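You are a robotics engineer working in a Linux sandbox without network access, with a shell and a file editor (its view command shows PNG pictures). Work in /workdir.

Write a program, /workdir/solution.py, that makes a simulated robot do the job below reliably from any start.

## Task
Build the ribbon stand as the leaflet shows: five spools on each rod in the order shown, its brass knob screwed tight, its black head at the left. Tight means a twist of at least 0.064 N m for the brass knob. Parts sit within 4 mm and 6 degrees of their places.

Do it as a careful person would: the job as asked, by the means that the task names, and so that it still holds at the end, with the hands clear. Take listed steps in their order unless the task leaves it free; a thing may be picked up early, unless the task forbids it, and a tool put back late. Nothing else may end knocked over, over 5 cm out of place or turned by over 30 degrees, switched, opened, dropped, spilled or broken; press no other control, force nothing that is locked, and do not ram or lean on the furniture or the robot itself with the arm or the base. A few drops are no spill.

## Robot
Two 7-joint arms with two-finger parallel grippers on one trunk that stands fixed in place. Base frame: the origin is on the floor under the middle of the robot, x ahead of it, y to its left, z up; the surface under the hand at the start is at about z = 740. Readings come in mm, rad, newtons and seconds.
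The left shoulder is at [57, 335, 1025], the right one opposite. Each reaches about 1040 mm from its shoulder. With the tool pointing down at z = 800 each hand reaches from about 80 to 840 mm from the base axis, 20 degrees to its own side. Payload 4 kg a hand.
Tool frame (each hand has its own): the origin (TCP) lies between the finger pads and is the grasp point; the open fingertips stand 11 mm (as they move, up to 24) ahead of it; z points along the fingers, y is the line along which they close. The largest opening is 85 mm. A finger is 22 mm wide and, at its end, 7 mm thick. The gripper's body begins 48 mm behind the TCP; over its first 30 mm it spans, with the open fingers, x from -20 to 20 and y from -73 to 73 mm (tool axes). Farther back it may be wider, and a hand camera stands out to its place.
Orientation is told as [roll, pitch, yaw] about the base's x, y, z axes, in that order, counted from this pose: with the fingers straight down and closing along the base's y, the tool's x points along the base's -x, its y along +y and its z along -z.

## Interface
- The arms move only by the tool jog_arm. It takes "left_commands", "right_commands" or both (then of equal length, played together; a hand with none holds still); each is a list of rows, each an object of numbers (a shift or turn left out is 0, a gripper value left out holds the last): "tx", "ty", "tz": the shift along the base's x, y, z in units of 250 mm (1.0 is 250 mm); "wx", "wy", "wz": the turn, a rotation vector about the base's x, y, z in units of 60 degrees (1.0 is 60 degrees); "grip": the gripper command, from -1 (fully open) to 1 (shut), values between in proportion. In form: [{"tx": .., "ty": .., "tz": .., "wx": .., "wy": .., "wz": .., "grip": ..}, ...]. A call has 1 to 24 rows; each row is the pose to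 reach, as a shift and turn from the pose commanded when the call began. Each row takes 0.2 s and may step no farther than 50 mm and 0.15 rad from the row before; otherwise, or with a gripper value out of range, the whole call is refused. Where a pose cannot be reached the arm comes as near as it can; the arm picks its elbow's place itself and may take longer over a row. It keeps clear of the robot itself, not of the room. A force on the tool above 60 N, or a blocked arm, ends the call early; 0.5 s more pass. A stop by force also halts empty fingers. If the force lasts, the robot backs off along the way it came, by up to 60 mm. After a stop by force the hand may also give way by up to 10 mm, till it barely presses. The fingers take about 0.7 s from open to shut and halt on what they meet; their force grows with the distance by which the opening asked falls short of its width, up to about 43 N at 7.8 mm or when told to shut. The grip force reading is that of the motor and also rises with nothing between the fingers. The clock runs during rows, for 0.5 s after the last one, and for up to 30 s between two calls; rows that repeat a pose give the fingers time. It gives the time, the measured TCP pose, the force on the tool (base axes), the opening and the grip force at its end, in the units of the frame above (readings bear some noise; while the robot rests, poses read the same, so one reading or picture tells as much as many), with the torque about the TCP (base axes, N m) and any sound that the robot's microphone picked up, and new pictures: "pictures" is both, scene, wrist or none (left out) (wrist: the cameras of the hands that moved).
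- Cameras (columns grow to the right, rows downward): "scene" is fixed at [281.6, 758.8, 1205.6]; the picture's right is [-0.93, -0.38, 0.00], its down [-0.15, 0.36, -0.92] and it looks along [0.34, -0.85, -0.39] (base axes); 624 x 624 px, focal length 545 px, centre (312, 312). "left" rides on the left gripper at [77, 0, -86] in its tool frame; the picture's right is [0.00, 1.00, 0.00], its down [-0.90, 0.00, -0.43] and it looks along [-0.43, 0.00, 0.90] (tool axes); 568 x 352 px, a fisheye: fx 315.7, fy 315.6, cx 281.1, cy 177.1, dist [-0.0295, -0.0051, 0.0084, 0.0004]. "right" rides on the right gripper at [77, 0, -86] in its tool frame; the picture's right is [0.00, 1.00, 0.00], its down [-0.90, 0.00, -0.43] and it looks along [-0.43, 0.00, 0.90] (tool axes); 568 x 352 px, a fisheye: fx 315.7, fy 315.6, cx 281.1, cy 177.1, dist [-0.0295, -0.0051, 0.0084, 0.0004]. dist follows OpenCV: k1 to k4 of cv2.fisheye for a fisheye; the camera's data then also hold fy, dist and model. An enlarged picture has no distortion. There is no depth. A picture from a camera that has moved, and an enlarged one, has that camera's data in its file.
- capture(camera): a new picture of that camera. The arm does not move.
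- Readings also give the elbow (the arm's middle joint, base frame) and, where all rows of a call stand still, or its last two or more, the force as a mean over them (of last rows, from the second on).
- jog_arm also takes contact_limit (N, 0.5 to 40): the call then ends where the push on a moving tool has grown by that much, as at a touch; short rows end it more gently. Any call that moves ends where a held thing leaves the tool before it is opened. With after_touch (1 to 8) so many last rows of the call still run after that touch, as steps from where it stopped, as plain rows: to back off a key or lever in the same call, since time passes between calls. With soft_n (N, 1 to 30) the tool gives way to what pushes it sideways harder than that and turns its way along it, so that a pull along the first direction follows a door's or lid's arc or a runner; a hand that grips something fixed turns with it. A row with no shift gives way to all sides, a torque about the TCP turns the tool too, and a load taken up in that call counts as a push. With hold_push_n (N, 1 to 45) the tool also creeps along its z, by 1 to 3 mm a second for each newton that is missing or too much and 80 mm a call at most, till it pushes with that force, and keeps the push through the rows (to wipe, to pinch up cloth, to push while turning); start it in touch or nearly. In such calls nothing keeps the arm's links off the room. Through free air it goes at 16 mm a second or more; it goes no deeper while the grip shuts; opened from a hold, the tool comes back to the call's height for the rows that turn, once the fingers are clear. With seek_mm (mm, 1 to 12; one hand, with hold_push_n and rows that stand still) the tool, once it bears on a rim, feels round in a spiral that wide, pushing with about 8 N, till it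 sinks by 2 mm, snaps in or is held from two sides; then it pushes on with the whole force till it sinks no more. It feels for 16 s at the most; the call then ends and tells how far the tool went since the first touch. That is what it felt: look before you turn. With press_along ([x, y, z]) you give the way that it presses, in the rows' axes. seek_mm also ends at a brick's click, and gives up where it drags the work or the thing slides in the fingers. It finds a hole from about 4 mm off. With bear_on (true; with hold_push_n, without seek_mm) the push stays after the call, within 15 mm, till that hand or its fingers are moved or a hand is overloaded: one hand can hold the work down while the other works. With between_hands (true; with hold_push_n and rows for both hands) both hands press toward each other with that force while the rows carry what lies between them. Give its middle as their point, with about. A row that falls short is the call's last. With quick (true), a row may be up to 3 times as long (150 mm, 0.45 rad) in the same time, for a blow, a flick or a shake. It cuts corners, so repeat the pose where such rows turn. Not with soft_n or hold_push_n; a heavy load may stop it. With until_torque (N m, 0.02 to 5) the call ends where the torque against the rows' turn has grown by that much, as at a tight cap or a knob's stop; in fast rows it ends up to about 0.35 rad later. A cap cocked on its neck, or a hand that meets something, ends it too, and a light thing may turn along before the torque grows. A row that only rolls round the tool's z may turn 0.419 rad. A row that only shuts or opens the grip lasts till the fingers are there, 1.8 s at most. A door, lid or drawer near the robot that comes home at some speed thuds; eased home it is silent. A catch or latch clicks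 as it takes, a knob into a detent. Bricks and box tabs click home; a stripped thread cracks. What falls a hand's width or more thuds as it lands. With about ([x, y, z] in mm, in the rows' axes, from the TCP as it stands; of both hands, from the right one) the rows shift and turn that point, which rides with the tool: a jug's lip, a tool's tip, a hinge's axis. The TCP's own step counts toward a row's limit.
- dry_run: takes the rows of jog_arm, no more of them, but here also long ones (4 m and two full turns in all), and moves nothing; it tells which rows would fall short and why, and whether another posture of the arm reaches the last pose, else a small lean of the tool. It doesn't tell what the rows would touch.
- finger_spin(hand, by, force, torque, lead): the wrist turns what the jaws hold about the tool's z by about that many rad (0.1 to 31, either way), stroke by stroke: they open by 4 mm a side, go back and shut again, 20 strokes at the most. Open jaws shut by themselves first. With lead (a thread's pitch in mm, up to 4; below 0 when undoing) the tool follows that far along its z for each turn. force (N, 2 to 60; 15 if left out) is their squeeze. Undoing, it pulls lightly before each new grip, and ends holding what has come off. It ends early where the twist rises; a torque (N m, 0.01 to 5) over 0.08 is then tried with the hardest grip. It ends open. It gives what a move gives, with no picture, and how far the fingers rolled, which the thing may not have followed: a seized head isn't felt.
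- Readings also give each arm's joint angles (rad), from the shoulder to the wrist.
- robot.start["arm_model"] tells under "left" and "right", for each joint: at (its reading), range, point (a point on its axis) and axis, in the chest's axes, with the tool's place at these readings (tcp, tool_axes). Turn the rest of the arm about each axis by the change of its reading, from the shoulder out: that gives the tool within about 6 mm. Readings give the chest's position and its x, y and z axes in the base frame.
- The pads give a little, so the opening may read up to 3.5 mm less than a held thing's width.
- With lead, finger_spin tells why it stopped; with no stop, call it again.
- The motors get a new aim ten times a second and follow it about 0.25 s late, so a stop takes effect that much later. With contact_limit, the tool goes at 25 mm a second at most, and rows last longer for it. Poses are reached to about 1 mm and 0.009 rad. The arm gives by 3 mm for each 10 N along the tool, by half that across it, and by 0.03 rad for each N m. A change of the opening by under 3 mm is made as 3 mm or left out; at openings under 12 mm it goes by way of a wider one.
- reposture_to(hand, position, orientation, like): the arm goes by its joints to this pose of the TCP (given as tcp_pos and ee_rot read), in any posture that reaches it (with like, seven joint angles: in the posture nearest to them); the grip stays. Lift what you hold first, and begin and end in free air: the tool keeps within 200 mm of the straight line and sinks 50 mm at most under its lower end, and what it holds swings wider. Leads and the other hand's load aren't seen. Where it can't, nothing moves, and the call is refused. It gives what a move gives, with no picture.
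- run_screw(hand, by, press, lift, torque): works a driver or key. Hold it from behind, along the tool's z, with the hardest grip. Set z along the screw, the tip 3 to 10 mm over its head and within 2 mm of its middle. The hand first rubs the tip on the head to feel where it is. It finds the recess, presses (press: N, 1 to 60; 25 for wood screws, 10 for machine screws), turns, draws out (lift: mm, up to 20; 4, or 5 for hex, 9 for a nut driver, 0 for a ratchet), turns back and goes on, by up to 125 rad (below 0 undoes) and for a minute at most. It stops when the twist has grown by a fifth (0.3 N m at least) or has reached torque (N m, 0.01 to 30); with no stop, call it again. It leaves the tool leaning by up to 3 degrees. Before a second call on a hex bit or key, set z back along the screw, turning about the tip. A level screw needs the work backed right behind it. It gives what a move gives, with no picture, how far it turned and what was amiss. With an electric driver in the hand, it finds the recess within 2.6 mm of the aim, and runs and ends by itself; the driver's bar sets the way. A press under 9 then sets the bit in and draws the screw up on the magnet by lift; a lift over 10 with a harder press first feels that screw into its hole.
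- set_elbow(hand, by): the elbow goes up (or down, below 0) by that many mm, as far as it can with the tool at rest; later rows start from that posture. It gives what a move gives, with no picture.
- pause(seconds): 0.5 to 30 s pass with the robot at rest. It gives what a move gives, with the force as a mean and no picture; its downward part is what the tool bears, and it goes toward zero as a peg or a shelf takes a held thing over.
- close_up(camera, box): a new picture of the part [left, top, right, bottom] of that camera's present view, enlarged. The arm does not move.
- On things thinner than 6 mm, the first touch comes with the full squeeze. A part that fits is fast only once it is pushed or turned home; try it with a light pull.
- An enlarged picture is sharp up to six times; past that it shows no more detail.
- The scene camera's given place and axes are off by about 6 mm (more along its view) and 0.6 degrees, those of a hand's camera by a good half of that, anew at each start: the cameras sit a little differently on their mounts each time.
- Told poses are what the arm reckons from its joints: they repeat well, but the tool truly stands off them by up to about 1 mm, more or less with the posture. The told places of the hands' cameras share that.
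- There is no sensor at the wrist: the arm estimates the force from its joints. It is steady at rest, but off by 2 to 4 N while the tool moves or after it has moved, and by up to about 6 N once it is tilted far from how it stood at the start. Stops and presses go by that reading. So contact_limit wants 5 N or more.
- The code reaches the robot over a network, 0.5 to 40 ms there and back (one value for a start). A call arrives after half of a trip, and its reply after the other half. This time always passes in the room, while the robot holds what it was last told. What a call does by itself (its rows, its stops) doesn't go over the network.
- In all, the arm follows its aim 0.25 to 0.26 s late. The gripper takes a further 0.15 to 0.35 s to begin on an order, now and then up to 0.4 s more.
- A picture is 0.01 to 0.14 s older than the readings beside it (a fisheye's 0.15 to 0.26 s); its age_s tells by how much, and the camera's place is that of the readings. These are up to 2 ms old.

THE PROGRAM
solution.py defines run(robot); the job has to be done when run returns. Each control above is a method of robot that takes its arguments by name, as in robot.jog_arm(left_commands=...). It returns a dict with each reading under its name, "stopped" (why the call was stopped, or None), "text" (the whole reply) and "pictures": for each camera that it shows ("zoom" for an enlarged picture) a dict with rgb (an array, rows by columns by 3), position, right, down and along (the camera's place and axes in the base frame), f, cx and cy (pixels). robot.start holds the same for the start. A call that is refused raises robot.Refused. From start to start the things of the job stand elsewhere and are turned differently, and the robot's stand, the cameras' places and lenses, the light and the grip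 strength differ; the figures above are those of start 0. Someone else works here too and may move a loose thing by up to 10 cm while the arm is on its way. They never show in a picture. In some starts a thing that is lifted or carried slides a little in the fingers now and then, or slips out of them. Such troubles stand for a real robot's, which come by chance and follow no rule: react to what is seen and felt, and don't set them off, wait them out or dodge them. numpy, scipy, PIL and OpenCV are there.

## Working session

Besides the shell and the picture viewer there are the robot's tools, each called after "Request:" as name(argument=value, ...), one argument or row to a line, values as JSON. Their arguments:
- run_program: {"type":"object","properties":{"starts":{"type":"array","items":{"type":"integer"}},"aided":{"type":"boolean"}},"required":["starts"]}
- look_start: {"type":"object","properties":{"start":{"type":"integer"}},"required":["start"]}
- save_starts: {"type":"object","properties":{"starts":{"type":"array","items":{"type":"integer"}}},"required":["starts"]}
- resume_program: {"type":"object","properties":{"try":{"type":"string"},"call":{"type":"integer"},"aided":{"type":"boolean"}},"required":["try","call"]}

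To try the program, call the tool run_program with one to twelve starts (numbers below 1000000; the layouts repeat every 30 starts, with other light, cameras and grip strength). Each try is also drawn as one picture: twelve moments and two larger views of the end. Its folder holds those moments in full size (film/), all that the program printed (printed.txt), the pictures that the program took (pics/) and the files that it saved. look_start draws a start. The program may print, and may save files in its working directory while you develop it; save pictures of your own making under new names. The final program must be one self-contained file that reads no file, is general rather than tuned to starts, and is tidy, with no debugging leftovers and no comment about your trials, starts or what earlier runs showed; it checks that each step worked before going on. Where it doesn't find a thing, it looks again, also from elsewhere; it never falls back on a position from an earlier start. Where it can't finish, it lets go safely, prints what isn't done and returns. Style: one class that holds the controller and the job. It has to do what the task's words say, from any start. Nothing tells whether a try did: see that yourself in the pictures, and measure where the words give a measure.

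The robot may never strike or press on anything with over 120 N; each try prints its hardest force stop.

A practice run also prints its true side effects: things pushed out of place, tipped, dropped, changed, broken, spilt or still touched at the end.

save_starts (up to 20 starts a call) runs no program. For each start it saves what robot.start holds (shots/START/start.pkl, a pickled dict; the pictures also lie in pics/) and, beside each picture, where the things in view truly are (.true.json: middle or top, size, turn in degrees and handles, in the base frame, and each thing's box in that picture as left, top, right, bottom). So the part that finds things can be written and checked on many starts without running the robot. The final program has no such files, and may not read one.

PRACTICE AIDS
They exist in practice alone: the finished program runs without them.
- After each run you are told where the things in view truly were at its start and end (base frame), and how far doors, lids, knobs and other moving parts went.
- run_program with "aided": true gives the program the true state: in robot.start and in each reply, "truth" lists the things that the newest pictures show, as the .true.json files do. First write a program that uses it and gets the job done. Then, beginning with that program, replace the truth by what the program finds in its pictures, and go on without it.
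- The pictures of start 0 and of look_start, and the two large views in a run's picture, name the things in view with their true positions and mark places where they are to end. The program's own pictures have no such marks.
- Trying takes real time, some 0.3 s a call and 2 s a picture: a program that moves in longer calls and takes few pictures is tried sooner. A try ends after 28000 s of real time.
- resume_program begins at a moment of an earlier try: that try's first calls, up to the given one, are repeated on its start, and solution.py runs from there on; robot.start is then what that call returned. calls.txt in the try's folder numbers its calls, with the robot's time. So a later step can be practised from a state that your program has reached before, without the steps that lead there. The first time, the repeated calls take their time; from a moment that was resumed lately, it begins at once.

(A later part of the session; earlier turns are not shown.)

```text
truly, at the start (base frame, mm): stand base middle [563.0, -20.0, 749.0], turned 60.0 degrees; side panel middle [772.0, 173.0, 815.0], turned -103.0 degrees; side panel middle [758.0, 114.0, 815.0], turned -103.0 degrees; spool rod middle [612.0, 145.0, 816.0], turned -34.0 degrees; red ribbon spool middle [769.0, -258.0, 751.0], turned -52.0 degrees; orange ribbon spool middle [744.0, -86.0, 751.0], turned 98.0 degrees; yellow ribbon spool middle [477.0, -279.0, 751.0], turned -95.0 degrees; green ribbon spool middle [661.0, -195.0, 751.0], turned -97.0 degrees; teal ribbon spool middle [548.0, -389.0, 751.0], turned -112.0 degrees; spool rod middle [537.0, 207.0, 816.0], turned 13.0 degrees; black ribbon spool middle [655.0, -295.0, 751.0], turned -64.0 degrees; blue ribbon spool middle [572.0, -252.0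, 751.0], turned 87.0 degrees; purple ribbon spool middle [712.0, 409.0, 751.0], turned -110.0 degrees; pink ribbon spool middle [635.0, -419.0, 751.0], turned -171.0 degrees; white ribbon spool middle [723.0, -413.0, 751.0], turned 34.0 degrees; brass knob middle [545.0, 391.0, 754.0], turned 46.0 degrees
truly, at the end (base frame, mm): stand base middle [563.0, -20.0, 749.0], turned 60.0 degrees; side panel middle [772.0, 173.0, 815.0], turned -103.0 degrees; side panel middle [758.0, 114.0, 815.0], turned -103.0 degrees; spool rod middle [612.0, 145.0, 816.0], turned -34.0 degrees; red ribbon spool middle [769.0, -258.0, 751.0], turned -52.0 degrees; orange ribbon spool middle [744.0, -86.0, 751.0], turned 98.0 degrees; yellow ribbon spool middle [477.0, -279.0, 751.0], turned -95.0 degrees; green ribbon spool middle [661.0, -195.0, 751.0], turned -97.0 degrees; teal ribbon spool middle [548.0, -389.0, 751.0], turned -112.0 degrees; spool rod middle [537.0, 207.0, 816.0], turned 13.0 degrees; black ribbon spool middle [655.0, -295.0, 751.0], turned -64.0 degrees; blue ribbon spool middle [572.0, -252.0, 751.0], turned 87.0 degrees; purple ribbon spool middle [712.0, 409.0, 751.0], turned -110.0 degrees; pink ribbon spool middle [635.0, -419.0, 751.0], turned -171.0 degrees; white ribbon spool middle [723.0, -413.0, 751.0], turned 34.0 degrees; brass knob middle [545.0, 391.0, 754.0], turned 46.0 degrees
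T0 1798160168.8276277
 left t 3.4 p [560.3, 219.8, 1040.3] err [ 0.3 -0.2  0.3] [-0.002  0.002  0.   ] q [0.686, 0.588, 0.705, 1.185, -0.197, 1.501, -1.623] el [248.0, 184.9, 1372.0] F [1.2, 0.7, -0.9] T [-0.1, 0.18, 0.07] w 85.1 0.0
 right t 3.4 p [560.4, -220.4, 1040.6] err [ 0.4 -0.4  0.6] [-0.002 -0.     0.002] q [-0.045, 0.496, -0.265, 1.253, -0.045, 1.374, 1.395] el [258.0, -345.1, 1396.1] F [0.2, -1.1, 0.0] T [0.15, 0.04, 0.15] w 85.1 0.0
 left t 6.7 p [649.7, 220.2, 1040.4] err [-0.3  0.2  0.4] [-0.     0.005  0.002] q [0.438, 0.424, 0.314, 1.443, -0.068, 0.867, -0.148] el [220.9, 260.9, 1408.0] F [-1.8, 0.6, 0.6] T [-0.07, -0.13, 0.08] w 85.1 0.0
 right t 6.7 p [650.3, -219.2, 1040.3] err [0.3 0.8 0.3] [ 0.002 -0.002  0.002] q [0.349, 0.415, 0.178, 1.445, 0.016, 0.857, -0.208] el [223.0, -277.0, 1409.1] F [-0.7, -1.7, -1.1] T [0.25, -0.07, 0.22] w 85.1 0.0
 left t 8.6 p [419.8, 220.0, 1040.3] err [-0.2  0.   0.3] [-0.002  0.003  0.003] q [0.702, -0.091, 0.237, 2.061, 0.293, 0.798, -0.63] el [35.0, 358.1, 1444.0] F [-1.4, -1.0, -0.1] T [0.26, -0.22, 0.14] w 85.1 0.0
 right t 8.6 p [419.8, -220.1, 1039.7] err [-0.2 -0.1 -0.3] [ 0.002 -0.002  0.004] q [0.553, -0.089, 0.103, 2.065, 0.274, 0.782, -0.602] el [31.9, -354.0, 1444.0] F [1.8, -1.0, -1.1] T [0.17, 0.24, 0.18] w 85.1 0.1
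real 20.15370464324951

start 4: the program ran to its end; ended at 9 s after 3 calls; force stops 0; side effects: none; picture: runs/017_start4/film.png
truly, at the start (base frame, mm): stand base middle [595.0, 8.0, 749.0], turned 148.0 degrees; side panel middle [712.0, 268.0, 815.0], turned -94.0 degrees; side panel middle [708.0, 208.0, 815.0], turned -94.0 degrees; spool rod middle [513.0, 206.0, 816.0], turned 71.0 degrees; red ribbon spool middle [674.0, -309.0, 751.0], turned -40.0 degrees; orange ribbon spool middle [717.0, -201.0, 751.0], turned -68.0 degrees; yellow ribbon spool middle [403.0, -236.0, 751.0], turned -162.0 degrees; green ribbon spool middle [572.0, -182.0, 751.0], turned 176.0 degrees; teal ribbon spool middle [474.0, -363.0, 751.0], turned 30.0 degrees; spool rod middle [588.0, 217.0, 816.0], turned -67.0 degrees; black ribbon spool middle [533.0, -260.0, 751.0], turned -99.0 degrees; blue ribbon spool middle [418.0, -131.0, 751.0], turned -59.0 degrees; purple ribbon spool middle [869.0, 243.0, 751.0], turned 163.0 degrees; pink ribbon spool middle [554.0, -365.0, 751.0], turned 3.0 degrees; white ribbon spool middle [673.0, -420.0, 751.0], turned 5.0 degrees; brass knob middle [451.0, 375.0, 754.0], turned -8.0 degrees
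truly, at the end (base frame, mm): stand base middle [595.0, 8.0, 749.0], turned 148.0 degrees; side panel middle [712.0, 268.0, 815.0], turned -94.0 degrees; side panel middle [708.0, 208.0, 815.0], turned -94.0 degrees; spool rod middle [513.0, 206.0, 816.0], turned 71.0 degrees; red ribbon spool middle [674.0, -309.0, 751.0], turned -40.0 degrees; orange ribbon spool middle [717.0, -201.0, 751.0], turned -68.0 degrees; yellow ribbon spool middle [403.0, -236.0, 751.0], turned -162.0 degrees; green ribbon spool middle [572.0, -182.0, 751.0], turned 176.0 degrees; teal ribbon spool middle [474.0, -363.0, 751.0], turned 30.0 degrees; spool rod middle [588.0, 217.0, 816.0], turned -67.0 degrees; black ribbon spool middle [533.0, -260.0, 751.0], turned -99.0 degrees; blue ribbon spool middle [418.0, -131.0, 751.0], turned -59.0 degrees; purple ribbon spool middle [869.0, 243.0, 751.0], turned 163.0 degrees; pink ribbon spool middle [554.0, -365.0, 751.0], turned 3.0 degrees; white ribbon spool middle [673.0, -420.0, 751.0], turned 5.0 degrees; brass knob middle [451.0, 375.0, 754.0], turned -8.0 degrees
T0 1798160219.5264337
 left t 3.4 p [560.7, 220.2, 1040.1] err [0.7 0.2 0.1] [-0.001  0.004 -0.002] q [-0.354, 0.625, -0.881, 1.237, 0.309, 1.41, 1.126] el [285.0, 421.1, 1369.0] F [-0.3, 3.0, -0.7] T [-0.33, 0.0, -0.08] w 85.1 0.1
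 right t 3.4 p [560.4, -220.0, 1040.3] err [0.4 0.  0.3] [-0.005  0.003  0.   ] q [-0.017, 0.494, -0.222, 1.251, -0.063, 1.379, 1.405] el [257.9, -338.9, 1396.1] F [-0.7, 0.4, -1.6] T [-0.11, -0.17, -0.04] w 85.1 0.1
 left t 6.7 p [650.5, 219.9, 1040.3] err [ 0.5 -0.1  0.3] [-0.002  0.003 -0.   ] q [-0.003, 0.449, -0.365, 1.424, 0.356, 0.901, -0.463] el [241.0, 336.2, 1404.9] F [-0.6, 1.3, -2.1] T [-0.17, -0.2, -0.07] w 85.1 0.1
 right t 6.7 p [650.3, -219.7, 1040.3] err [0.3 0.3 0.3] [ 0.002 -0.001  0.001] q [0.374, 0.417, 0.215, 1.445, -0.009, 0.857, -0.192] el [222.0, -273.0, 1409.0] F [-2.1, 0.3, 0.0] T [-0.06, -0.31, 0.24] w 85.1 0.1
 left t 8.6 p [420.0, 220.3, 1040.1] err [0.  0.3 0.1] [ 0.    -0.004  0.001] q [-0.009, -0.082, -0.41, 2.049, 0.197, 0.77, -0.522] el [23.0, 336.0, 1443.9] F [0.2, 1.9, -2.9] T [-0.15, -0.18, -0.12] w 85.1 0.0
 right t 8.6 p [419.8, -220.2, 1039.8] err [-0.2 -0.2 -0.2] [ 0.002 -0.004  0.002] q [0.592, -0.089, 0.138, 2.065, 0.281, 0.784, -0.611] el [31.9, -354.9, 1444.0] F [-0.4, 1.7, 0.3] T [-0.17, 0.16, -0.08] w 85.1 0.1
real 12.964234590530396

start 5: the program ran to its end; ended at 9 s after 3 calls; force stops 0; side effects: none; picture: runs/017_start5/film.png
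truly, at the start (base frame, mm): stand base middle [630.0, -1.0, 749.0], turned 5.0 degrees; side panel middle [777.0, 251.0, 815.0], turned -85.0 degrees; side panel middle [782.0, 191.0, 815.0], turned -85.0 degrees; spool rod middle [458.0, 200.0, 816.0], turned 144.0 degrees; red ribbon spool middle [739.0, -283.0, 751.0], turned -78.0 degrees; orange ribbon spool middle [754.0, -143.0, 751.0], turned -128.0 degrees; yellow ribbon spool middle [481.0, -251.0, 751.0], turned 169.0 degrees; green ribbon spool middle [601.0, -143.0, 751.0], turned -111.0 degrees; teal ribbon spool middle [477.0, -401.0, 751.0], turned 114.0 degrees; spool rod middle [665.0, 141.0, 816.0], turned 119.0 degrees; black ribbon spool middle [625.0, -231.0, 751.0], turned -99.0 degrees; blue ribbon spool middle [457.0, -55.0, 751.0], turned 15.0 degrees; purple ribbon spool middle [714.0, 365.0, 751.0], turned -122.0 degrees; pink ribbon spool middle [639.0, -344.0, 751.0], turned -110.0 degrees; white ribbon spool middle [601.0, -473.0, 751.0], turned 161.0 degrees; brass knob middle [559.0, 371.0, 754.0], turned -175.0 degrees
truly, at the end (base frame, mm): stand base middle [630.0, -1.0, 749.0], turned 5.0 degrees; side panel middle [777.0, 251.0, 815.0], turned -85.0 degrees; side panel middle [782.0, 191.0, 815.0], turned -85.0 degrees; spool rod middle [458.0, 200.0, 816.0], turned 144.0 degrees; red ribbon spool middle [739.0, -283.0, 751.0], turned -78.0 degrees; orange ribbon spool middle [754.0, -143.0, 751.0], turned -128.0 degrees; yellow ribbon spool middle [481.0, -251.0, 751.0], turned 169.0 degrees; green ribbon spool middle [601.0, -143.0, 751.0], turned -111.0 degrees; teal ribbon spool middle [477.0, -401.0, 751.0], turned 114.0 degrees; spool rod middle [665.0, 141.0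, 816.0], turned 119.0 degrees; black ribbon spool middle [625.0, -231.0, 751.0], turned -99.0 degrees; blue ribbon spool middle [457.0, -55.0, 751.0], turned 15.0 degrees; purple ribbon spool middle [714.0, 365.0, 751.0], turned -122.0 degrees; pink ribbon spool middle [639.0, -344.0, 751.0], turned -110.0 degrees; white ribbon spool middle [601.0, -473.0, 751.0], turned 161.0 degrees; brass knob middle [559.0, 371.0, 754.0], turned -175.0 degrees
T0 1798160219.9279654
 left t 3.4 p [559.6, 220.2, 1039.6] err [-0.4  0.2 -0.4] [0.002 0.    0.003] q [-0.063, 0.497, -0.293, 1.26, -0.031, 1.368, 1.379] el [258.0, 347.8, 1396.1] F [-1.6, 1.8, 0.0] T [-0.36, -0.21, -0.1] w 85.3 0.1
 right t 3.4 p [560.4, -220.6, 1040.3] err [ 0.4 -0.6  0.3] [ 0.003  0.004 -0.001] q [0.084, 0.482, -0.04, 1.26, -0.161, 1.386, 1.48] el [253.9, -319.0, 1398.0] F [1.1, 1.1, -0.9] T [-0.23, 0.14, -0.07] w 85.3 0.0
 left t 6.7 p [650.0, 220.3, 1040.2] err [0.  0.3 0.2] [-0.002 -0.004  0.003] q [0.333, 0.414, 0.154, 1.449, 0.033, 0.852, -0.225] el [221.9, 280.1, 1410.0] F [-0.9, -0.6, -1.3] T [0.08, -0.15, -0.13] w 85.3 0.1
 right t 6.7 p [650.0, -220.4, 1039.9] err [ 0.  -0.4 -0.1] [ 0.004 -0.002  0.   ] q [0.499, 0.426, 0.408, 1.456, -0.131, 0.857, -0.098] el [218.0, -251.0, 1406.8] F [-0.3, -0.8, -1.1] T [0.05, -0.21, -0.17] w 85.3 0.1
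 left t 8.6 p [419.4, 219.7, 1039.8] err [-0.6 -0.3 -0.2] [-0.002 -0.002  0.001] q [0.529, -0.087, 0.079, 2.063, 0.272, 0.785, -0.607] el [31.1, 352.9, 1443.8] F [-1.0, -0.3, -0.1] T [0.3, -0.28, -0.01] w 85.3 0.0
 right t 8.6 p [419.9, -220.6, 1039.6] err [-0.1 -0.6 -0.4] [-0.     0.     0.001] q [0.803, -0.098, 0.33, 2.068, 0.316, 0.794, -0.648] el [36.9, -362.0, 1443.9] F [0.5, -1.4, -0.3] T [0.05, -0.1, 0.06] w 85.3 0.0
real 14.113682270050049

start 6: the program ran to its end; ended at 9 s after 3 calls; force stops 0; side effects: none; picture: runs/017_start6/film.png
truly, at the start (base frame, mm): stand base middle [646.0, 1.0, 749.0], turned 169.0 degrees; side panel middle [723.0, 226.0, 815.0], turned -89.0 degrees; side panel middle [725.0, 166.0, 815.0], turned -89.0 degrees; spool rod middle [470.0, 9.0, 816.0], turned 46.0 degrees; red ribbon spool middle [756.0, -151.0, 751.0], turned -53.0 degrees; orange ribbon spool middle [668.0, -144.0, 751.0], turned -84.0 degrees; yellow ribbon spool middle [439.0, -190.0, 751.0], turned -158.0 degrees; green ribbon spool middle [550.0, -167.0, 751.0], turned -64.0 degrees; teal ribbon spool middle [480.0, -281.0, 751.0], turned 30.0 degrees; spool rod middle [443.0, 132.0, 816.0], turned -19.0 degrees; black ribbon spool middle [682.0, -279.0, 751.0], turned -85.0 degrees; blue ribbon spool middle [461.0, -105.0, 751.0], turned 176.0 degrees; purple ribbon spool middle [693.0, 314.0, 751.0], turned -4.0 degrees; pink ribbon spool middle [503.0, -372.0, 751.0], turned -86.0 degrees; white ribbon spool middle [662.0, -403.0, 751.0], turned -90.0 degrees; brass knob middle [485.0, 191.0, 754.0], turned -120.0 degrees
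truly, at the end (base frame, mm): stand base middle [646.0, 1.0, 749.0], turned 169.0 degrees; side panel middle [723.0, 226.0, 815.0], turned -89.0 degrees; side panel middle [725.0, 166.0, 815.0], turned -89.0 degrees; spool rod middle [470.0, 9.0, 816.0], turned 46.0 degrees; red ribbon spool middle [756.0, -151.0, 751.0], turned -53.0 degrees; orange ribbon spool middle [668.0, -144.0, 751.0], turned -84.0 degrees; yellow ribbon spool middle [439.0, -190.0, 751.0], turned -158.0 degrees; green ribbon spool middle [550.0, -167.0, 751.0], turned -64.0 degrees; teal ribbon spool middle [480.0, -281.0, 751.0], turned 30.0 degrees; spool rod middle [443.0, 132.0, 816.0], turned -19.0 degrees; black ribbon spool middle [682.0, -279.0, 751.0], turned -85.0 degrees; blue ribbon spool middle [461.0, -105.0, 751.0], turned 176.0 degrees; purple ribbon spool middle [693.0, 314.0, 751.0], turned -4.0 degrees; pink ribbon spool middle [503.0, -372.0, 751.0], turned -86.0 degrees; white ribbon spool middle [662.0, -403.0, 751.0], turned -90.0 degrees; brass knob middle [485.0, 191.0, 754.0], turned -120.0 degrees
T0 1798160220.780052
 left t 3.3 p [560.3, 219.5, 1040.3] err [ 0.3 -0.5  0.3] [ 0.002  0.002 -0.004] q [-0.218, 0.546, -0.588, 1.244, 0.129, 1.381, 1.26] el [269.0, 383.1, 1385.9] F [-2.0, 1.2, 0.7] T [-0.3, -0.14, -0.1] w 85.3 0.1
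 right t 3.3 p [560.3, -220.0, 1040.1] err [0.3 0.  0.1] [-0.002 -0.002 -0.004] q [-0.094, 0.504, -0.351, 1.257, -0.003, 1.368, 1.356] el [259.8, -355.0, 1394.0] F [-1.7, -0.4, 0.4] T [0.01, -0.23, -0.3] w 85.3 0.0
 left t 6.7 p [650.0, 220.0, 1040.7] err [0.  0.  0.7] [-0.002  0.     0.002] q [0.171, 0.421, -0.093, 1.435, 0.185, 0.869, -0.339] el [230.0, 305.9, 1409.0] F [-2.6, -0.5, 1.3] T [-0.1, 0.08, -0.13] w 85.3 0.0
 right t 6.7 p [649.7, -219.2, 1040.2] err [-0.3  0.8  0.2] [-0.001 -0.004 -0.001] q [0.305, 0.414, 0.108, 1.449, 0.066, 0.853, -0.25] el [224.1, -284.0, 1410.0] F [-1.3, -2.1, 1.2] T [0.36, -0.36, 0.11] w 85.3 0.2
 left t 8.6 p [419.6, 220.3, 1040.2] err [-0.4  0.3  0.2] [-0.002 -0.002 -0.001] q [0.274, -0.082, -0.152, 2.056, 0.234, 0.778, -0.564] el [27.1, 345.0, 1444.1] F [0.5, 1.3, 1.5] T [-0.16, 0.41, -0.21] w 85.3 0.0
 right t 8.6 p [419.4, -219.8, 1040.3] err [-0.6  0.2  0.3] [-0.002 -0.005  0.001] q [0.487, -0.087, 0.035, 2.063, 0.274, 0.782, -0.606] el [30.1, -352.1, 1443.9] F [-0.4, -2.2, 1.7] T [0.39, 0.05, 0.06] w 85.3 0.1
real 13.779757022857666

start 8: the program ran to its end; ended at 9 s after 3 calls; force stops 0; side effects: none; picture: runs/017_start8/film.png
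truly, at the start (base frame, mm): stand base middle [537.0, -83.0, 749.0], turned 76.0 degrees; side panel middle [739.0, 115.0, 815.0], turned -83.0 degrees; side panel middle [746.0, 55.0, 815.0], turned -83.0 degrees; spool rod middle [501.0, 79.0, 816.0], turned 121.0 degrees; red ribbon spool middle [722.0, -404.0, 751.0], turned -67.0 degrees; orange ribbon spool middle [679.0, -278.0, 751.0], turned 63.0 degrees; yellow ribbon spool middle [414.0, -398.0, 751.0], turned -141.0 degrees; green ribbon spool middle [593.0, -254.0, 751.0], turned -20.0 degrees; teal ribbon spool middle [472.0, -493.0, 751.0], turned -73.0 degrees; spool rod middle [569.0, 137.0, 816.0], turned 89.0 degrees; black ribbon spool middle [536.0, -390.0, 751.0], turned -163.0 degrees; blue ribbon spool middle [469.0, -273.0, 751.0], turned 146.0 degrees; purple ribbon spool middle [707.0, 211.0, 751.0], turned -85.0 degrees; pink ribbon spool middle [582.0, -494.0, 751.0], turned -160.0 degrees; white ribbon spool middle [808.0, -384.0, 751.0], turned 14.0 degrees; brass knob middle [563.0, 265.0, 754.0], turned -169.0 degrees
truly, at the end (base frame, mm): stand base middle [537.0, -83.0, 749.0], turned 76.0 degrees; side panel middle [739.0, 115.0, 815.0], turned -83.0 degrees; side panel middle [746.0, 55.0, 815.0], turned -83.0 degrees; spool rod middle [501.0, 79.0, 816.0], turned 121.0 degrees; red ribbon spool middle [722.0, -404.0, 751.0], turned -67.0 degrees; orange ribbon spool middle [679.0, -278.0, 751.0], turned 63.0 degrees; yellow ribbon spool middle [414.0, -398.0, 751.0], turned -141.0 degrees; green ribbon spool middle [593.0, -254.0, 751.0], turned -20.0 degrees; teal ribbon spool middle [472.0, -493.0, 751.0], turned -73.0 degrees; spool rod middle [569.0, 137.0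, 816.0], turned 89.0 degrees; black ribbon spool middle [536.0, -390.0, 751.0], turned -163.0 degrees; blue ribbon spool middle [469.0, -273.0, 751.0], turned 146.0 degrees; purple ribbon spool middle [707.0, 211.0, 751.0], turned -85.0 degrees; pink ribbon spool middle [582.0, -494.0, 751.0], turned -160.0 degrees; white ribbon spool middle [808.0, -384.0, 751.0], turned 14.0 degrees; brass knob middle [563.0, 265.0, 754.0], turned -169.0 degrees
T0 1798160121.5459518
 left t 3.3 p [560.2, 219.9, 1040.0] err [ 0.2 -0.1  0. ] [ 0.002 -0.002  0.001] q [-0.161, 0.524, -0.475, 1.251, 0.063, 1.37, 1.307] el [264.1, 368.9, 1391.0] F [1.7, -1.0, -1.4] T [-0.04, 0.27, -0.02] w 85.1 0.1
 right t 3.3 p [560.0, -220.6, 1039.7] err [ 0.  -0.6 -0.3] [-0.001  0.002 -0.001] q [-0.072, 0.499, -0.305, 1.257, -0.028, 1.372, 1.377] el [259.1, -349.9, 1395.1] F [-0.5, 1.6, 0.8] T [-0.29, -0.06, -0.08] w 85.1 0.0
 left t 6.7 p [650.0, 219.3, 1039.9] err [ 0.  -0.7 -0.1] [ 0.     0.002 -0.002] q [0.234, 0.419, 0.002, 1.436, 0.126, 0.866, -0.293] el [228.1, 296.0, 1409.1] F [0.6, 0.5, -0.9] T [-0.2, 0.05, -0.13] w 85.1 0.1
 right t 6.7 p [649.9, -220.0, 1039.9] err [-0.1  0.  -0.1] [ 0.    -0.002  0.003] q [0.328, 0.415, 0.143, 1.445, 0.04, 0.857, -0.227] el [222.9, -279.9, 1409.1] F [-1.8, 0.0, -1.3] T [-0.14, -0.5, 0.0] w 85.1 0.0
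 left t 8.6 p [419.6, 219.8, 1039.9] err [-0.4 -0.2 -0.1] [ 0.     0.    -0.002] q [0.374, -0.082, -0.065, 2.056, 0.25, 0.784, -0.578] el [29.9, 347.9, 1444.1] F [0.5, -0.6, 1.2] T [0.02, 0.11, 0.0] w 85.1 0.0
 right t 8.6 p [419.9, -220.5, 1040.1] err [-0.1 -0.5  0.1] [-0.001 -0.004  0.003] q [0.522, -0.087, 0.073, 2.063, 0.274, 0.784, -0.604] el [31.1, -352.8, 1443.9] F [0.3, 1.0, -1.7] T [-0.14, -0.15, 0.03] w 85.1 0.1
real 14.48732876777649

start 9: the program ran to its end; ended at 9 s after 3 calls; force stops 0; side effects: none; picture: runs/017_start9/film.png
truly, at the start (base frame, mm): stand base middle [532.0, 19.0, 749.0], turned -6.0 degrees; side panel middle [582.0, 220.0, 815.0], turned -76.0 degrees; side panel middle [596.0, 162.0, 815.0], turned -76.0 degrees; spool rod middle [435.0, 147.0, 816.0], turned 74.0 degrees; red ribbon spool middle [766.0, -334.0, 751.0], turned 128.0 degrees; orange ribbon spool middle [625.0, -184.0, 751.0], turned -50.0 degrees; yellow ribbon spool middle [367.0, -200.0, 751.0], turned 153.0 degrees; green ribbon spool middle [536.0, -144.0, 751.0], turned -90.0 degrees; teal ribbon spool middle [382.0, -357.0, 751.0], turned -62.0 degrees; spool rod middle [393.0, 236.0, 816.0], turned -127.0 degrees; black ribbon spool middle [475.0, -277.0, 751.0], turned -75.0 degrees; blue ribbon spool middle [452.0, -127.0, 751.0], turned -76.0 degrees; purple ribbon spool middle [570.0, 417.0, 751.0], turned -129.0 degrees; pink ribbon spool middle [522.0, -359.0, 751.0], turned -78.0 degrees; white ribbon spool middle [623.0, -283.0, 751.0], turned -86.0 degrees; brass knob middle [401.0, 349.0, 754.0], turned -145.0 degrees
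truly, at the end (base frame, mm): stand base middle [532.0, 19.0, 749.0], turned -6.0 degrees; side panel middle [582.0, 220.0, 815.0], turned -76.0 degrees; side panel middle [596.0, 162.0, 815.0], turned -76.0 degrees; spool rod middle [435.0, 147.0, 816.0], turned 74.0 degrees; red ribbon spool middle [766.0, -334.0, 751.0], turned 128.0 degrees; orange ribbon spool middle [625.0, -184.0, 751.0], turned -50.0 degrees; yellow ribbon spool middle [367.0, -200.0, 751.0], turned 153.0 degrees; green ribbon spool middle [536.0, -144.0, 751.0], turned -90.0 degrees; teal ribbon spool middle [382.0, -357.0, 751.0], turned -62.0 degrees; spool rod middle [393.0, 236.0, 816.0], turned -127.0 degrees; black ribbon spool middle [475.0, -277.0, 751.0], turned -75.0 degrees; blue ribbon spool middle [452.0, -127.0, 751.0], turned -76.0 degrees; purple ribbon spool middle [570.0, 417.0, 751.0], turned -129.0 degrees; pink ribbon spool middle [522.0, -359.0, 751.0], turned -78.0 degrees; white ribbon spool middle [623.0, -283.0, 751.0], turned -86.0 degrees; brass knob middle [401.0, 349.0, 754.0], turned -145.0 degrees
T0 1798160166.905577
 left t 3.4 p [559.8, 219.7, 1040.2] err [-0.2 -0.3  0.2] [ 0.002 -0.004 -0.001] q [0.656, 0.572, 0.634, 1.192, -0.152, 1.487, -1.658] el [246.9, 194.0, 1377.1] F [1.1, 0.1, -0.3] T [0.11, 0.29, 0.05] w 85.1 0.2
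 right t 3.4 p [559.8, -220.4, 1039.9] err [-0.2 -0.4 -0.1] [ 0.003  0.004 -0.002] q [0.145, 0.478, 0.065, 1.265, -0.211, 1.391, 1.52] el [252.9, -307.1, 1397.8] F [-0.8, -1.1, 0.4] T [0.28, -0.15, 0.14] w 85.1 0.0
 left t 6.7 p [649.7, 220.6, 1040.4] err [-0.3  0.6  0.4] [ 0.    -0.001  0.   ] q [0.379, 0.417, 0.222, 1.447, -0.009, 0.859, -0.19] el [221.0, 271.9, 1409.1] F [1.8, -1.7, 0.0] T [0.39, 0.41, 0.05] w 85.1 0.1
 right t 6.7 p [650.2, -220.0, 1040.3] err [0.2 0.  0.3] [ 0.002 -0.004 -0.001] q [0.581, 0.44, 0.536, 1.457, -0.213, 0.867, -0.035] el [215.8, -235.0, 1404.0] F [-1.5, -1.5, -1.2] T [0.15, -0.59, 0.02] w 85.1 0.1
 left t 8.7 p [419.8, 219.9, 1040.4] err [-0.2 -0.1  0.4] [-0.    -0.002 -0.001] q [0.604, -0.089, 0.147, 2.063, 0.284, 0.789, -0.618] el [33.1, 355.0, 1444.1] F [2.9, -2.6, 1.3] T [0.57, 0.56, 0.0] w 85.1 0.0
 right t 8.7 p [419.6, -219.6, 1040.3] err [-0.4  0.4  0.3] [-0.002  0.     0.003] q [0.955, -0.108, 0.461, 2.07, 0.347, 0.806, -0.681] el [40.0, -368.0, 1443.1] F [-0.8, -0.8, 0.6] T [0.13, -0.45, 0.3] w 85.1 0.1
real 17.234309673309326

start 10: the program ran to its end; ended at 9 s after 3 calls; force stops 0; side effects: none; picture: runs/017_start10/film.png
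truly, at the start (base frame, mm): stand base middle [496.0, -118.0, 749.0], turned -7.0 degrees; side panel middle [748.0, -28.0, 815.0], turned -101.0 degrees; side panel middle [736.0, -87.0, 815.0], turned -101.0 degrees; spool rod middle [563.0, 47.0, 816.0], turned -165.0 degrees; red ribbon spool middle [670.0, -420.0, 751.0], turned -90.0 degrees; orange ribbon spool middle [696.0, -283.0, 751.0], turned 73.0 degrees; yellow ribbon spool middle [491.0, -386.0, 751.0], turned 123.0 degrees; green ribbon spool middle [590.0, -273.0, 751.0], turned -113.0 degrees; teal ribbon spool middle [423.0, -521.0, 751.0], turned 159.0 degrees; spool rod middle [404.0, 90.0, 816.0], turned -161.0 degrees; black ribbon spool middle [576.0, -415.0, 751.0], turned -89.0 degrees; blue ribbon spool middle [431.0, -255.0, 751.0], turned 84.0 degrees; purple ribbon spool middle [696.0, 146.0, 751.0], turned 89.0 degrees; pink ribbon spool middle [536.0, -532.0, 751.0], turned -57.0 degrees; white ribbon spool middle [744.0, -494.0, 751.0], turned -91.0 degrees; brass knob middle [460.0, 298.0, 754.0], turned 111.0 degrees
truly, at the end (base frame, mm): stand base middle [496.0, -118.0, 749.0], turned -7.0 degrees; side panel middle [748.0, -28.0, 815.0], turned -101.0 degrees; side panel middle [736.0, -87.0, 815.0], turned -101.0 degrees; spool rod middle [563.0, 47.0, 816.0], turned -165.0 degrees; red ribbon spool middle [670.0, -420.0, 751.0], turned -90.0 degrees; orange ribbon spool middle [696.0, -283.0, 751.0], turned 73.0 degrees; yellow ribbon spool middle [491.0, -386.0, 751.0], turned 123.0 degrees; green ribbon spool middle [590.0, -273.0, 751.0], turned -113.0 degrees; teal ribbon spool middle [423.0, -521.0, 751.0], turned 159.0 degrees; spool rod middle [404.0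, 90.0, 816.0], turned -161.0 degrees; black ribbon spool middle [576.0, -415.0, 751.0], turned -89.0 degrees; blue ribbon spool middle [431.0, -255.0, 751.0], turned 84.0 degrees; purple ribbon spool middle [696.0, 146.0, 751.0], turned 89.0 degrees; pink ribbon spool middle [536.0, -532.0, 751.0], turned -57.0 degrees; white ribbon spool middle [744.0, -494.0, 751.0], turned -91.0 degrees; brass knob middle [460.0, 298.0, 754.0], turned 111.0 degrees
T0 1798160168.7423916
 left t 3.4 p [559.7, 220.2, 1040.0] err [-0.3  0.2  0. ] [-0.003  0.004  0.002] q [-0.113, 0.511, -0.38, 1.251, 0.009, 1.374, 1.347] el [262.0, 359.0, 1393.0] F [-2.2, 1.3, -0.9] T [-0.17, -0.31, 0.05] w 85.3 0.1
 right t 3.4 p [560.3, -219.6, 1040.3] err [0.3 0.4 0.3] [-0.001 -0.     0.002] q [-0.164, 0.525, -0.48, 1.25, 0.066, 1.374, 1.307] el [265.1, -370.1, 1390.1] F [-0.7, 1.3, -0.1] T [-0.51, 0.08, 0.02] w 85.3 0.0
 left t 6.7 p [649.8, 220.0, 1039.6] err [-0.2  0.  -0.4] [-0.     0.001  0.002] q [0.286, 0.417, 0.08, 1.442, 0.079, 0.86, -0.26] el [225.0, 287.1, 1409.0] F [-1.1, -0.7, -1.1] T [0.02, -0.14, 0.0] w 85.3 0.1
 right t 6.7 p [650.1, -219.2, 1040.1] err [0.1 0.8 0.1] [ 0.003 -0.002 -0.   ] q [0.23, 0.417, -0.002, 1.442, 0.127, 0.86, -0.297] el [227.1, -296.1, 1408.9] F [1.0, -0.2, 0.8] T [-0.28, 0.08, -0.01] w 85.3 0.0
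 left t 8.7 p [419.6, 220.0, 1040.1] err [-0.4  0.   0.1] [ 0.    -0.002  0.002] q [0.456, -0.084, 0.01, 2.059, 0.262, 0.784, -0.595] el [31.1, 349.9, 1444.1] F [1.2, -0.6, -1.6] T [0.05, 0.0, 0.05] w 85.3 0.1
 right t 8.7 p [418.9, -219.7, 1039.7] err [-1.1  0.3 -0.3] [ 0.002 -0.004  0.   ] q [0.368, -0.086, -0.068, 2.061, 0.248, 0.777, -0.579] el [28.0, -347.9, 1443.9] F [-0.9, -0.3, 0.4] T [-0.16, -0.04, -0.06] w 85.3 0.0
real 20.16013479232788

start 13: the program ran to its end; ended at 9 s after 3 calls; force stops 0; side effects: none; picture: runs/017_start13/film.png
truly, at the start (base frame, mm): stand base middle [611.0, -96.0, 749.0], turned -168.0 degrees; side panel middle [698.0, 239.0, 815.0], turned -116.0 degrees; side panel middle [672.0, 185.0, 815.0], turned -116.0 degrees; spool rod middle [563.0, 78.0, 816.0], turned -55.0 degrees; red ribbon spool middle [780.0, -347.0, 751.0], turned -100.0 degrees; orange ribbon spool middle [715.0, -251.0, 751.0], turned -80.0 degrees; yellow ribbon spool middle [478.0, -398.0, 751.0], turned 88.0 degrees; green ribbon spool middle [618.0, -239.0, 751.0], turned -96.0 degrees; teal ribbon spool middle [476.0, -500.0, 751.0], turned 29.0 degrees; spool rod middle [634.0, 44.0, 816.0], turned 118.0 degrees; black ribbon spool middle [619.0, -361.0, 751.0], turned -116.0 degrees; blue ribbon spool middle [524.0, -250.0, 751.0], turned 104.0 degrees; purple ribbon spool middle [711.0, 354.0, 751.0], turned 23.0 degrees; pink ribbon spool middle [583.0, -467.0, 751.0], turned -135.0 degrees; white ribbon spool middle [764.0, -462.0, 751.0], turned -107.0 degrees; brass knob middle [530.0, 184.0, 754.0], turned 63.0 degrees
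truly, at the end (base frame, mm): stand base middle [611.0, -96.0, 749.0], turned -168.0 degrees; side panel middle [698.0, 239.0, 815.0], turned -116.0 degrees; side panel middle [672.0, 185.0, 815.0], turned -116.0 degrees; spool rod middle [563.0, 78.0, 816.0], turned -55.0 degrees; red ribbon spool middle [780.0, -347.0, 751.0], turned -100.0 degrees; orange ribbon spool middle [715.0, -251.0, 751.0], turned -80.0 degrees; yellow ribbon spool middle [478.0, -398.0, 751.0], turned 88.0 degrees; green ribbon spool middle [618.0, -239.0, 751.0], turned -96.0 degrees; teal ribbon spool middle [476.0, -500.0, 751.0], turned 29.0 degrees; spool rod middle [634.0, 44.0, 816.0], turned 118.0 degrees; black ribbon spool middle [619.0, -361.0, 751.0], turned -116.0 degrees; blue ribbon spool middle [524.0, -250.0, 751.0], turned 104.0 degrees; purple ribbon spool middle [711.0, 354.0, 751.0], turned 23.0 degrees; pink ribbon spool middle [583.0, -467.0, 751.0], turned -135.0 degrees; white ribbon spool middle [764.0, -462.0, 751.0], turned -107.0 degrees; brass knob middle [530.0, 184.0, 754.0], turned 63.0 degrees
T0 1798160123.1637924
 left t 3.4 p [560.1, 220.6, 1040.2] err [0.1 0.6 0.2] [-0.001  0.001  0.002] q [-0.229, 0.548, -0.599, 1.248, 0.131, 1.377, 1.255] el [269.1, 384.9, 1386.3] F [1.2, 0.7, -0.3] T [-0.06, 0.22, -0.08] w 85.2 0.0
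 right t 3.4 p [560.0, -219.9, 1040.1] err [0.  0.1 0.1] [0.003 0.002 0.004] q [-0.148, 0.518, -0.443, 1.251, 0.042, 1.372, 1.326] el [263.2, -366.1, 1391.0] F [0.3, -0.9, -1.2] T [-0.03, -0.01, -0.02] w 85.2 0.0
 left t 6.7 p [649.4, 219.6, 1040.3] err [-0.6 -0.4  0.3] [-0.005 -0.004 -0.004] q [0.161, 0.419, -0.103, 1.443, 0.185, 0.86, -0.335] el [229.1, 308.0, 1409.9] F [-1.0, 0.8, -1.8] T [-0.22, -0.12, -0.07] w 85.2 0.1
 right t 6.7 p [650.4, -219.4, 1040.3] err [0.4 0.6 0.3] [0.002 0.001 0.002] q [0.25, 0.417, 0.028, 1.438, 0.106, 0.864, -0.276] el [227.2, -293.1, 1409.0] F [0.8, 0.1, -1.2] T [-0.05, 0.23, -0.04] w 85.2 0.1
 left t 8.6 p [419.6, 220.5, 1040.3] err [-0.4  0.5  0.3] [-0.     0.     0.004] q [0.267, -0.08, -0.161, 2.053, 0.234, 0.784, -0.565] el [27.9, 344.0, 1444.1] F [0.4, 1.8, -1.1] T [-0.42, 0.1, -0.12] w 85.2 0.1
 right t 8.6 p [419.7, -219.9, 1040.1] err [-0.3  0.1  0.1] [0.002 0.    0.004] q [0.398, -0.084, -0.038, 2.058, 0.248, 0.782, -0.576] el [29.0, -349.1, 1444.0] F [0.9, 0.7, -1.5] T [-0.23, 0.1, -0.06] w 85.2 0.2
real 13.949230194091797

start 14: the program ran to its end; ended at 9 s after 3 calls; force stops 0; side effects: none; picture: runs/017_start14/film.png
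truly, at the start (base frame, mm): stand base middle [684.0, 9.0, 749.0], turned 31.0 degrees; side panel middle [740.0, 266.0, 815.0], turned -93.0 degrees; side panel middle [736.0, 206.0, 815.0], turned -93.0 degrees; spool rod middle [451.0, 148.0, 816.0], turned -41.0 degrees; red ribbon spool middle [656.0, -171.0, 751.0], turned -80.0 degrees; orange ribbon spool middle [743.0, -162.0, 751.0], turned 145.0 degrees; yellow ribbon spool middle [415.0, -133.0, 751.0], turned -139.0 degrees; green ribbon spool middle [450.0, -46.0, 751.0], turned 165.0 degrees; teal ribbon spool middle [469.0, -300.0, 751.0], turned -148.0 degrees; spool rod middle [465.0, 246.0, 816.0], turned 46.0 degrees; black ribbon spool middle [659.0, -258.0, 751.0], turned -97.0 degrees; blue ribbon spool middle [539.0, -152.0, 751.0], turned -90.0 degrees; purple ribbon spool middle [634.0, 489.0, 751.0], turned 177.0 degrees; pink ribbon spool middle [624.0, -379.0, 751.0], turned -96.0 degrees; white ribbon spool middle [775.0, -246.0, 751.0], turned 100.0 degrees; brass knob middle [525.0, 350.0, 754.0], turned 71.0 degrees
truly, at the end (base frame, mm): stand base middle [684.0, 9.0, 749.0], turned 31.0 degrees; side panel middle [740.0, 266.0, 815.0], turned -93.0 degrees; side panel middle [736.0, 206.0, 815.0], turned -93.0 degrees; spool rod middle [451.0, 148.0, 816.0], turned -41.0 degrees; red ribbon spool middle [656.0, -171.0, 751.0], turned -80.0 degrees; orange ribbon spool middle [743.0, -162.0, 751.0], turned 145.0 degrees; yellow ribbon spool middle [415.0, -133.0, 751.0], turned -139.0 degrees; green ribbon spool middle [450.0, -46.0, 751.0], turned 165.0 degrees; teal ribbon spool middle [469.0, -300.0, 751.0], turned -148.0 degrees; spool rod middle [465.0, 246.0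, 816.0], turned 46.0 degrees; black ribbon spool middle [659.0, -258.0, 751.0], turned -97.0 degrees; blue ribbon spool middle [539.0, -152.0, 751.0], turned -90.0 degrees; purple ribbon spool middle [634.0, 489.0, 751.0], turned 177.0 degrees; pink ribbon spool middle [624.0, -379.0, 751.0], turned -96.0 degrees; white ribbon spool middle [775.0, -246.0, 751.0], turned 100.0 degrees; brass knob middle [525.0, 350.0, 754.0], turned 71.0 degrees
T0 1798160168.699427
 left t 3.4 p [560.1, 219.1, 1039.8] err [ 0.1 -0.9 -0.2] [0.005 0.003 0.   ] q [0.401, 0.539, 0.154, 1.168, 0.094, 1.492, -1.85] el [262.1, 250.0, 1386.0] F [0.0, -0.7, 0.2] T [-0.11, 0.07, -0.02] w 85.1 0.0
 right t 3.4 p [560.0, -219.7, 1040.6] err [0.  0.3 0.6] [ 0.002 -0.005 -0.002] q [-0.051, 0.492, -0.271, 1.262, -0.045, 1.365, 1.391] el [257.1, -346.1, 1396.0] F [0.3, -0.5, -1.1] T [0.09, 0.09, -0.05] w 85.1 0.0
 left t 6.7 p [649.8, 219.7, 1039.9] err [-0.2 -0.3 -0.1] [ 0.003 -0.004 -0.   ] q [0.105, 0.428, -0.197, 1.438, 0.258, 0.871, -0.393] el [233.0, 316.8, 1408.0] F [-1.1, -0.1, -0.9] T [-0.16, -0.24, -0.01] w 85.1 0.1
 right t 6.7 p [649.9, -219.4, 1040.1] err [-0.1  0.6  0.1] [ 0.     0.001 -0.   ] q [0.349, 0.417, 0.175, 1.442, 0.021, 0.86, -0.215] el [223.0, -275.8, 1408.8] F [0.0, -0.7, 1.0] T [0.05, 0.08, -0.06] w 85.1 0.1
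 left t 8.8 p [420.0, 220.4, 1040.1] err [0.  0.4 0.1] [-0.004 -0.002 -0.   ] q [0.173, -0.082, -0.244, 2.054, 0.22, 0.775, -0.548] el [26.2, 342.1, 1444.0] F [-0.4, 0.1, -0.6] T [-0.09, -0.16, -0.06] w 85.1 0.1
 right t 8.8 p [419.9, -220.5, 1040.0] err [-0.1 -0.5  0. ] [ 0.     0.001 -0.   ] q [0.552, -0.086, 0.101, 2.059, 0.274, 0.791, -0.606] el [33.1, -352.9, 1444.2] F [0.2, -0.2, 2.1] T [0.07, 0.22, 0.01] w 85.1 0.1
real 20.234387397766113
```

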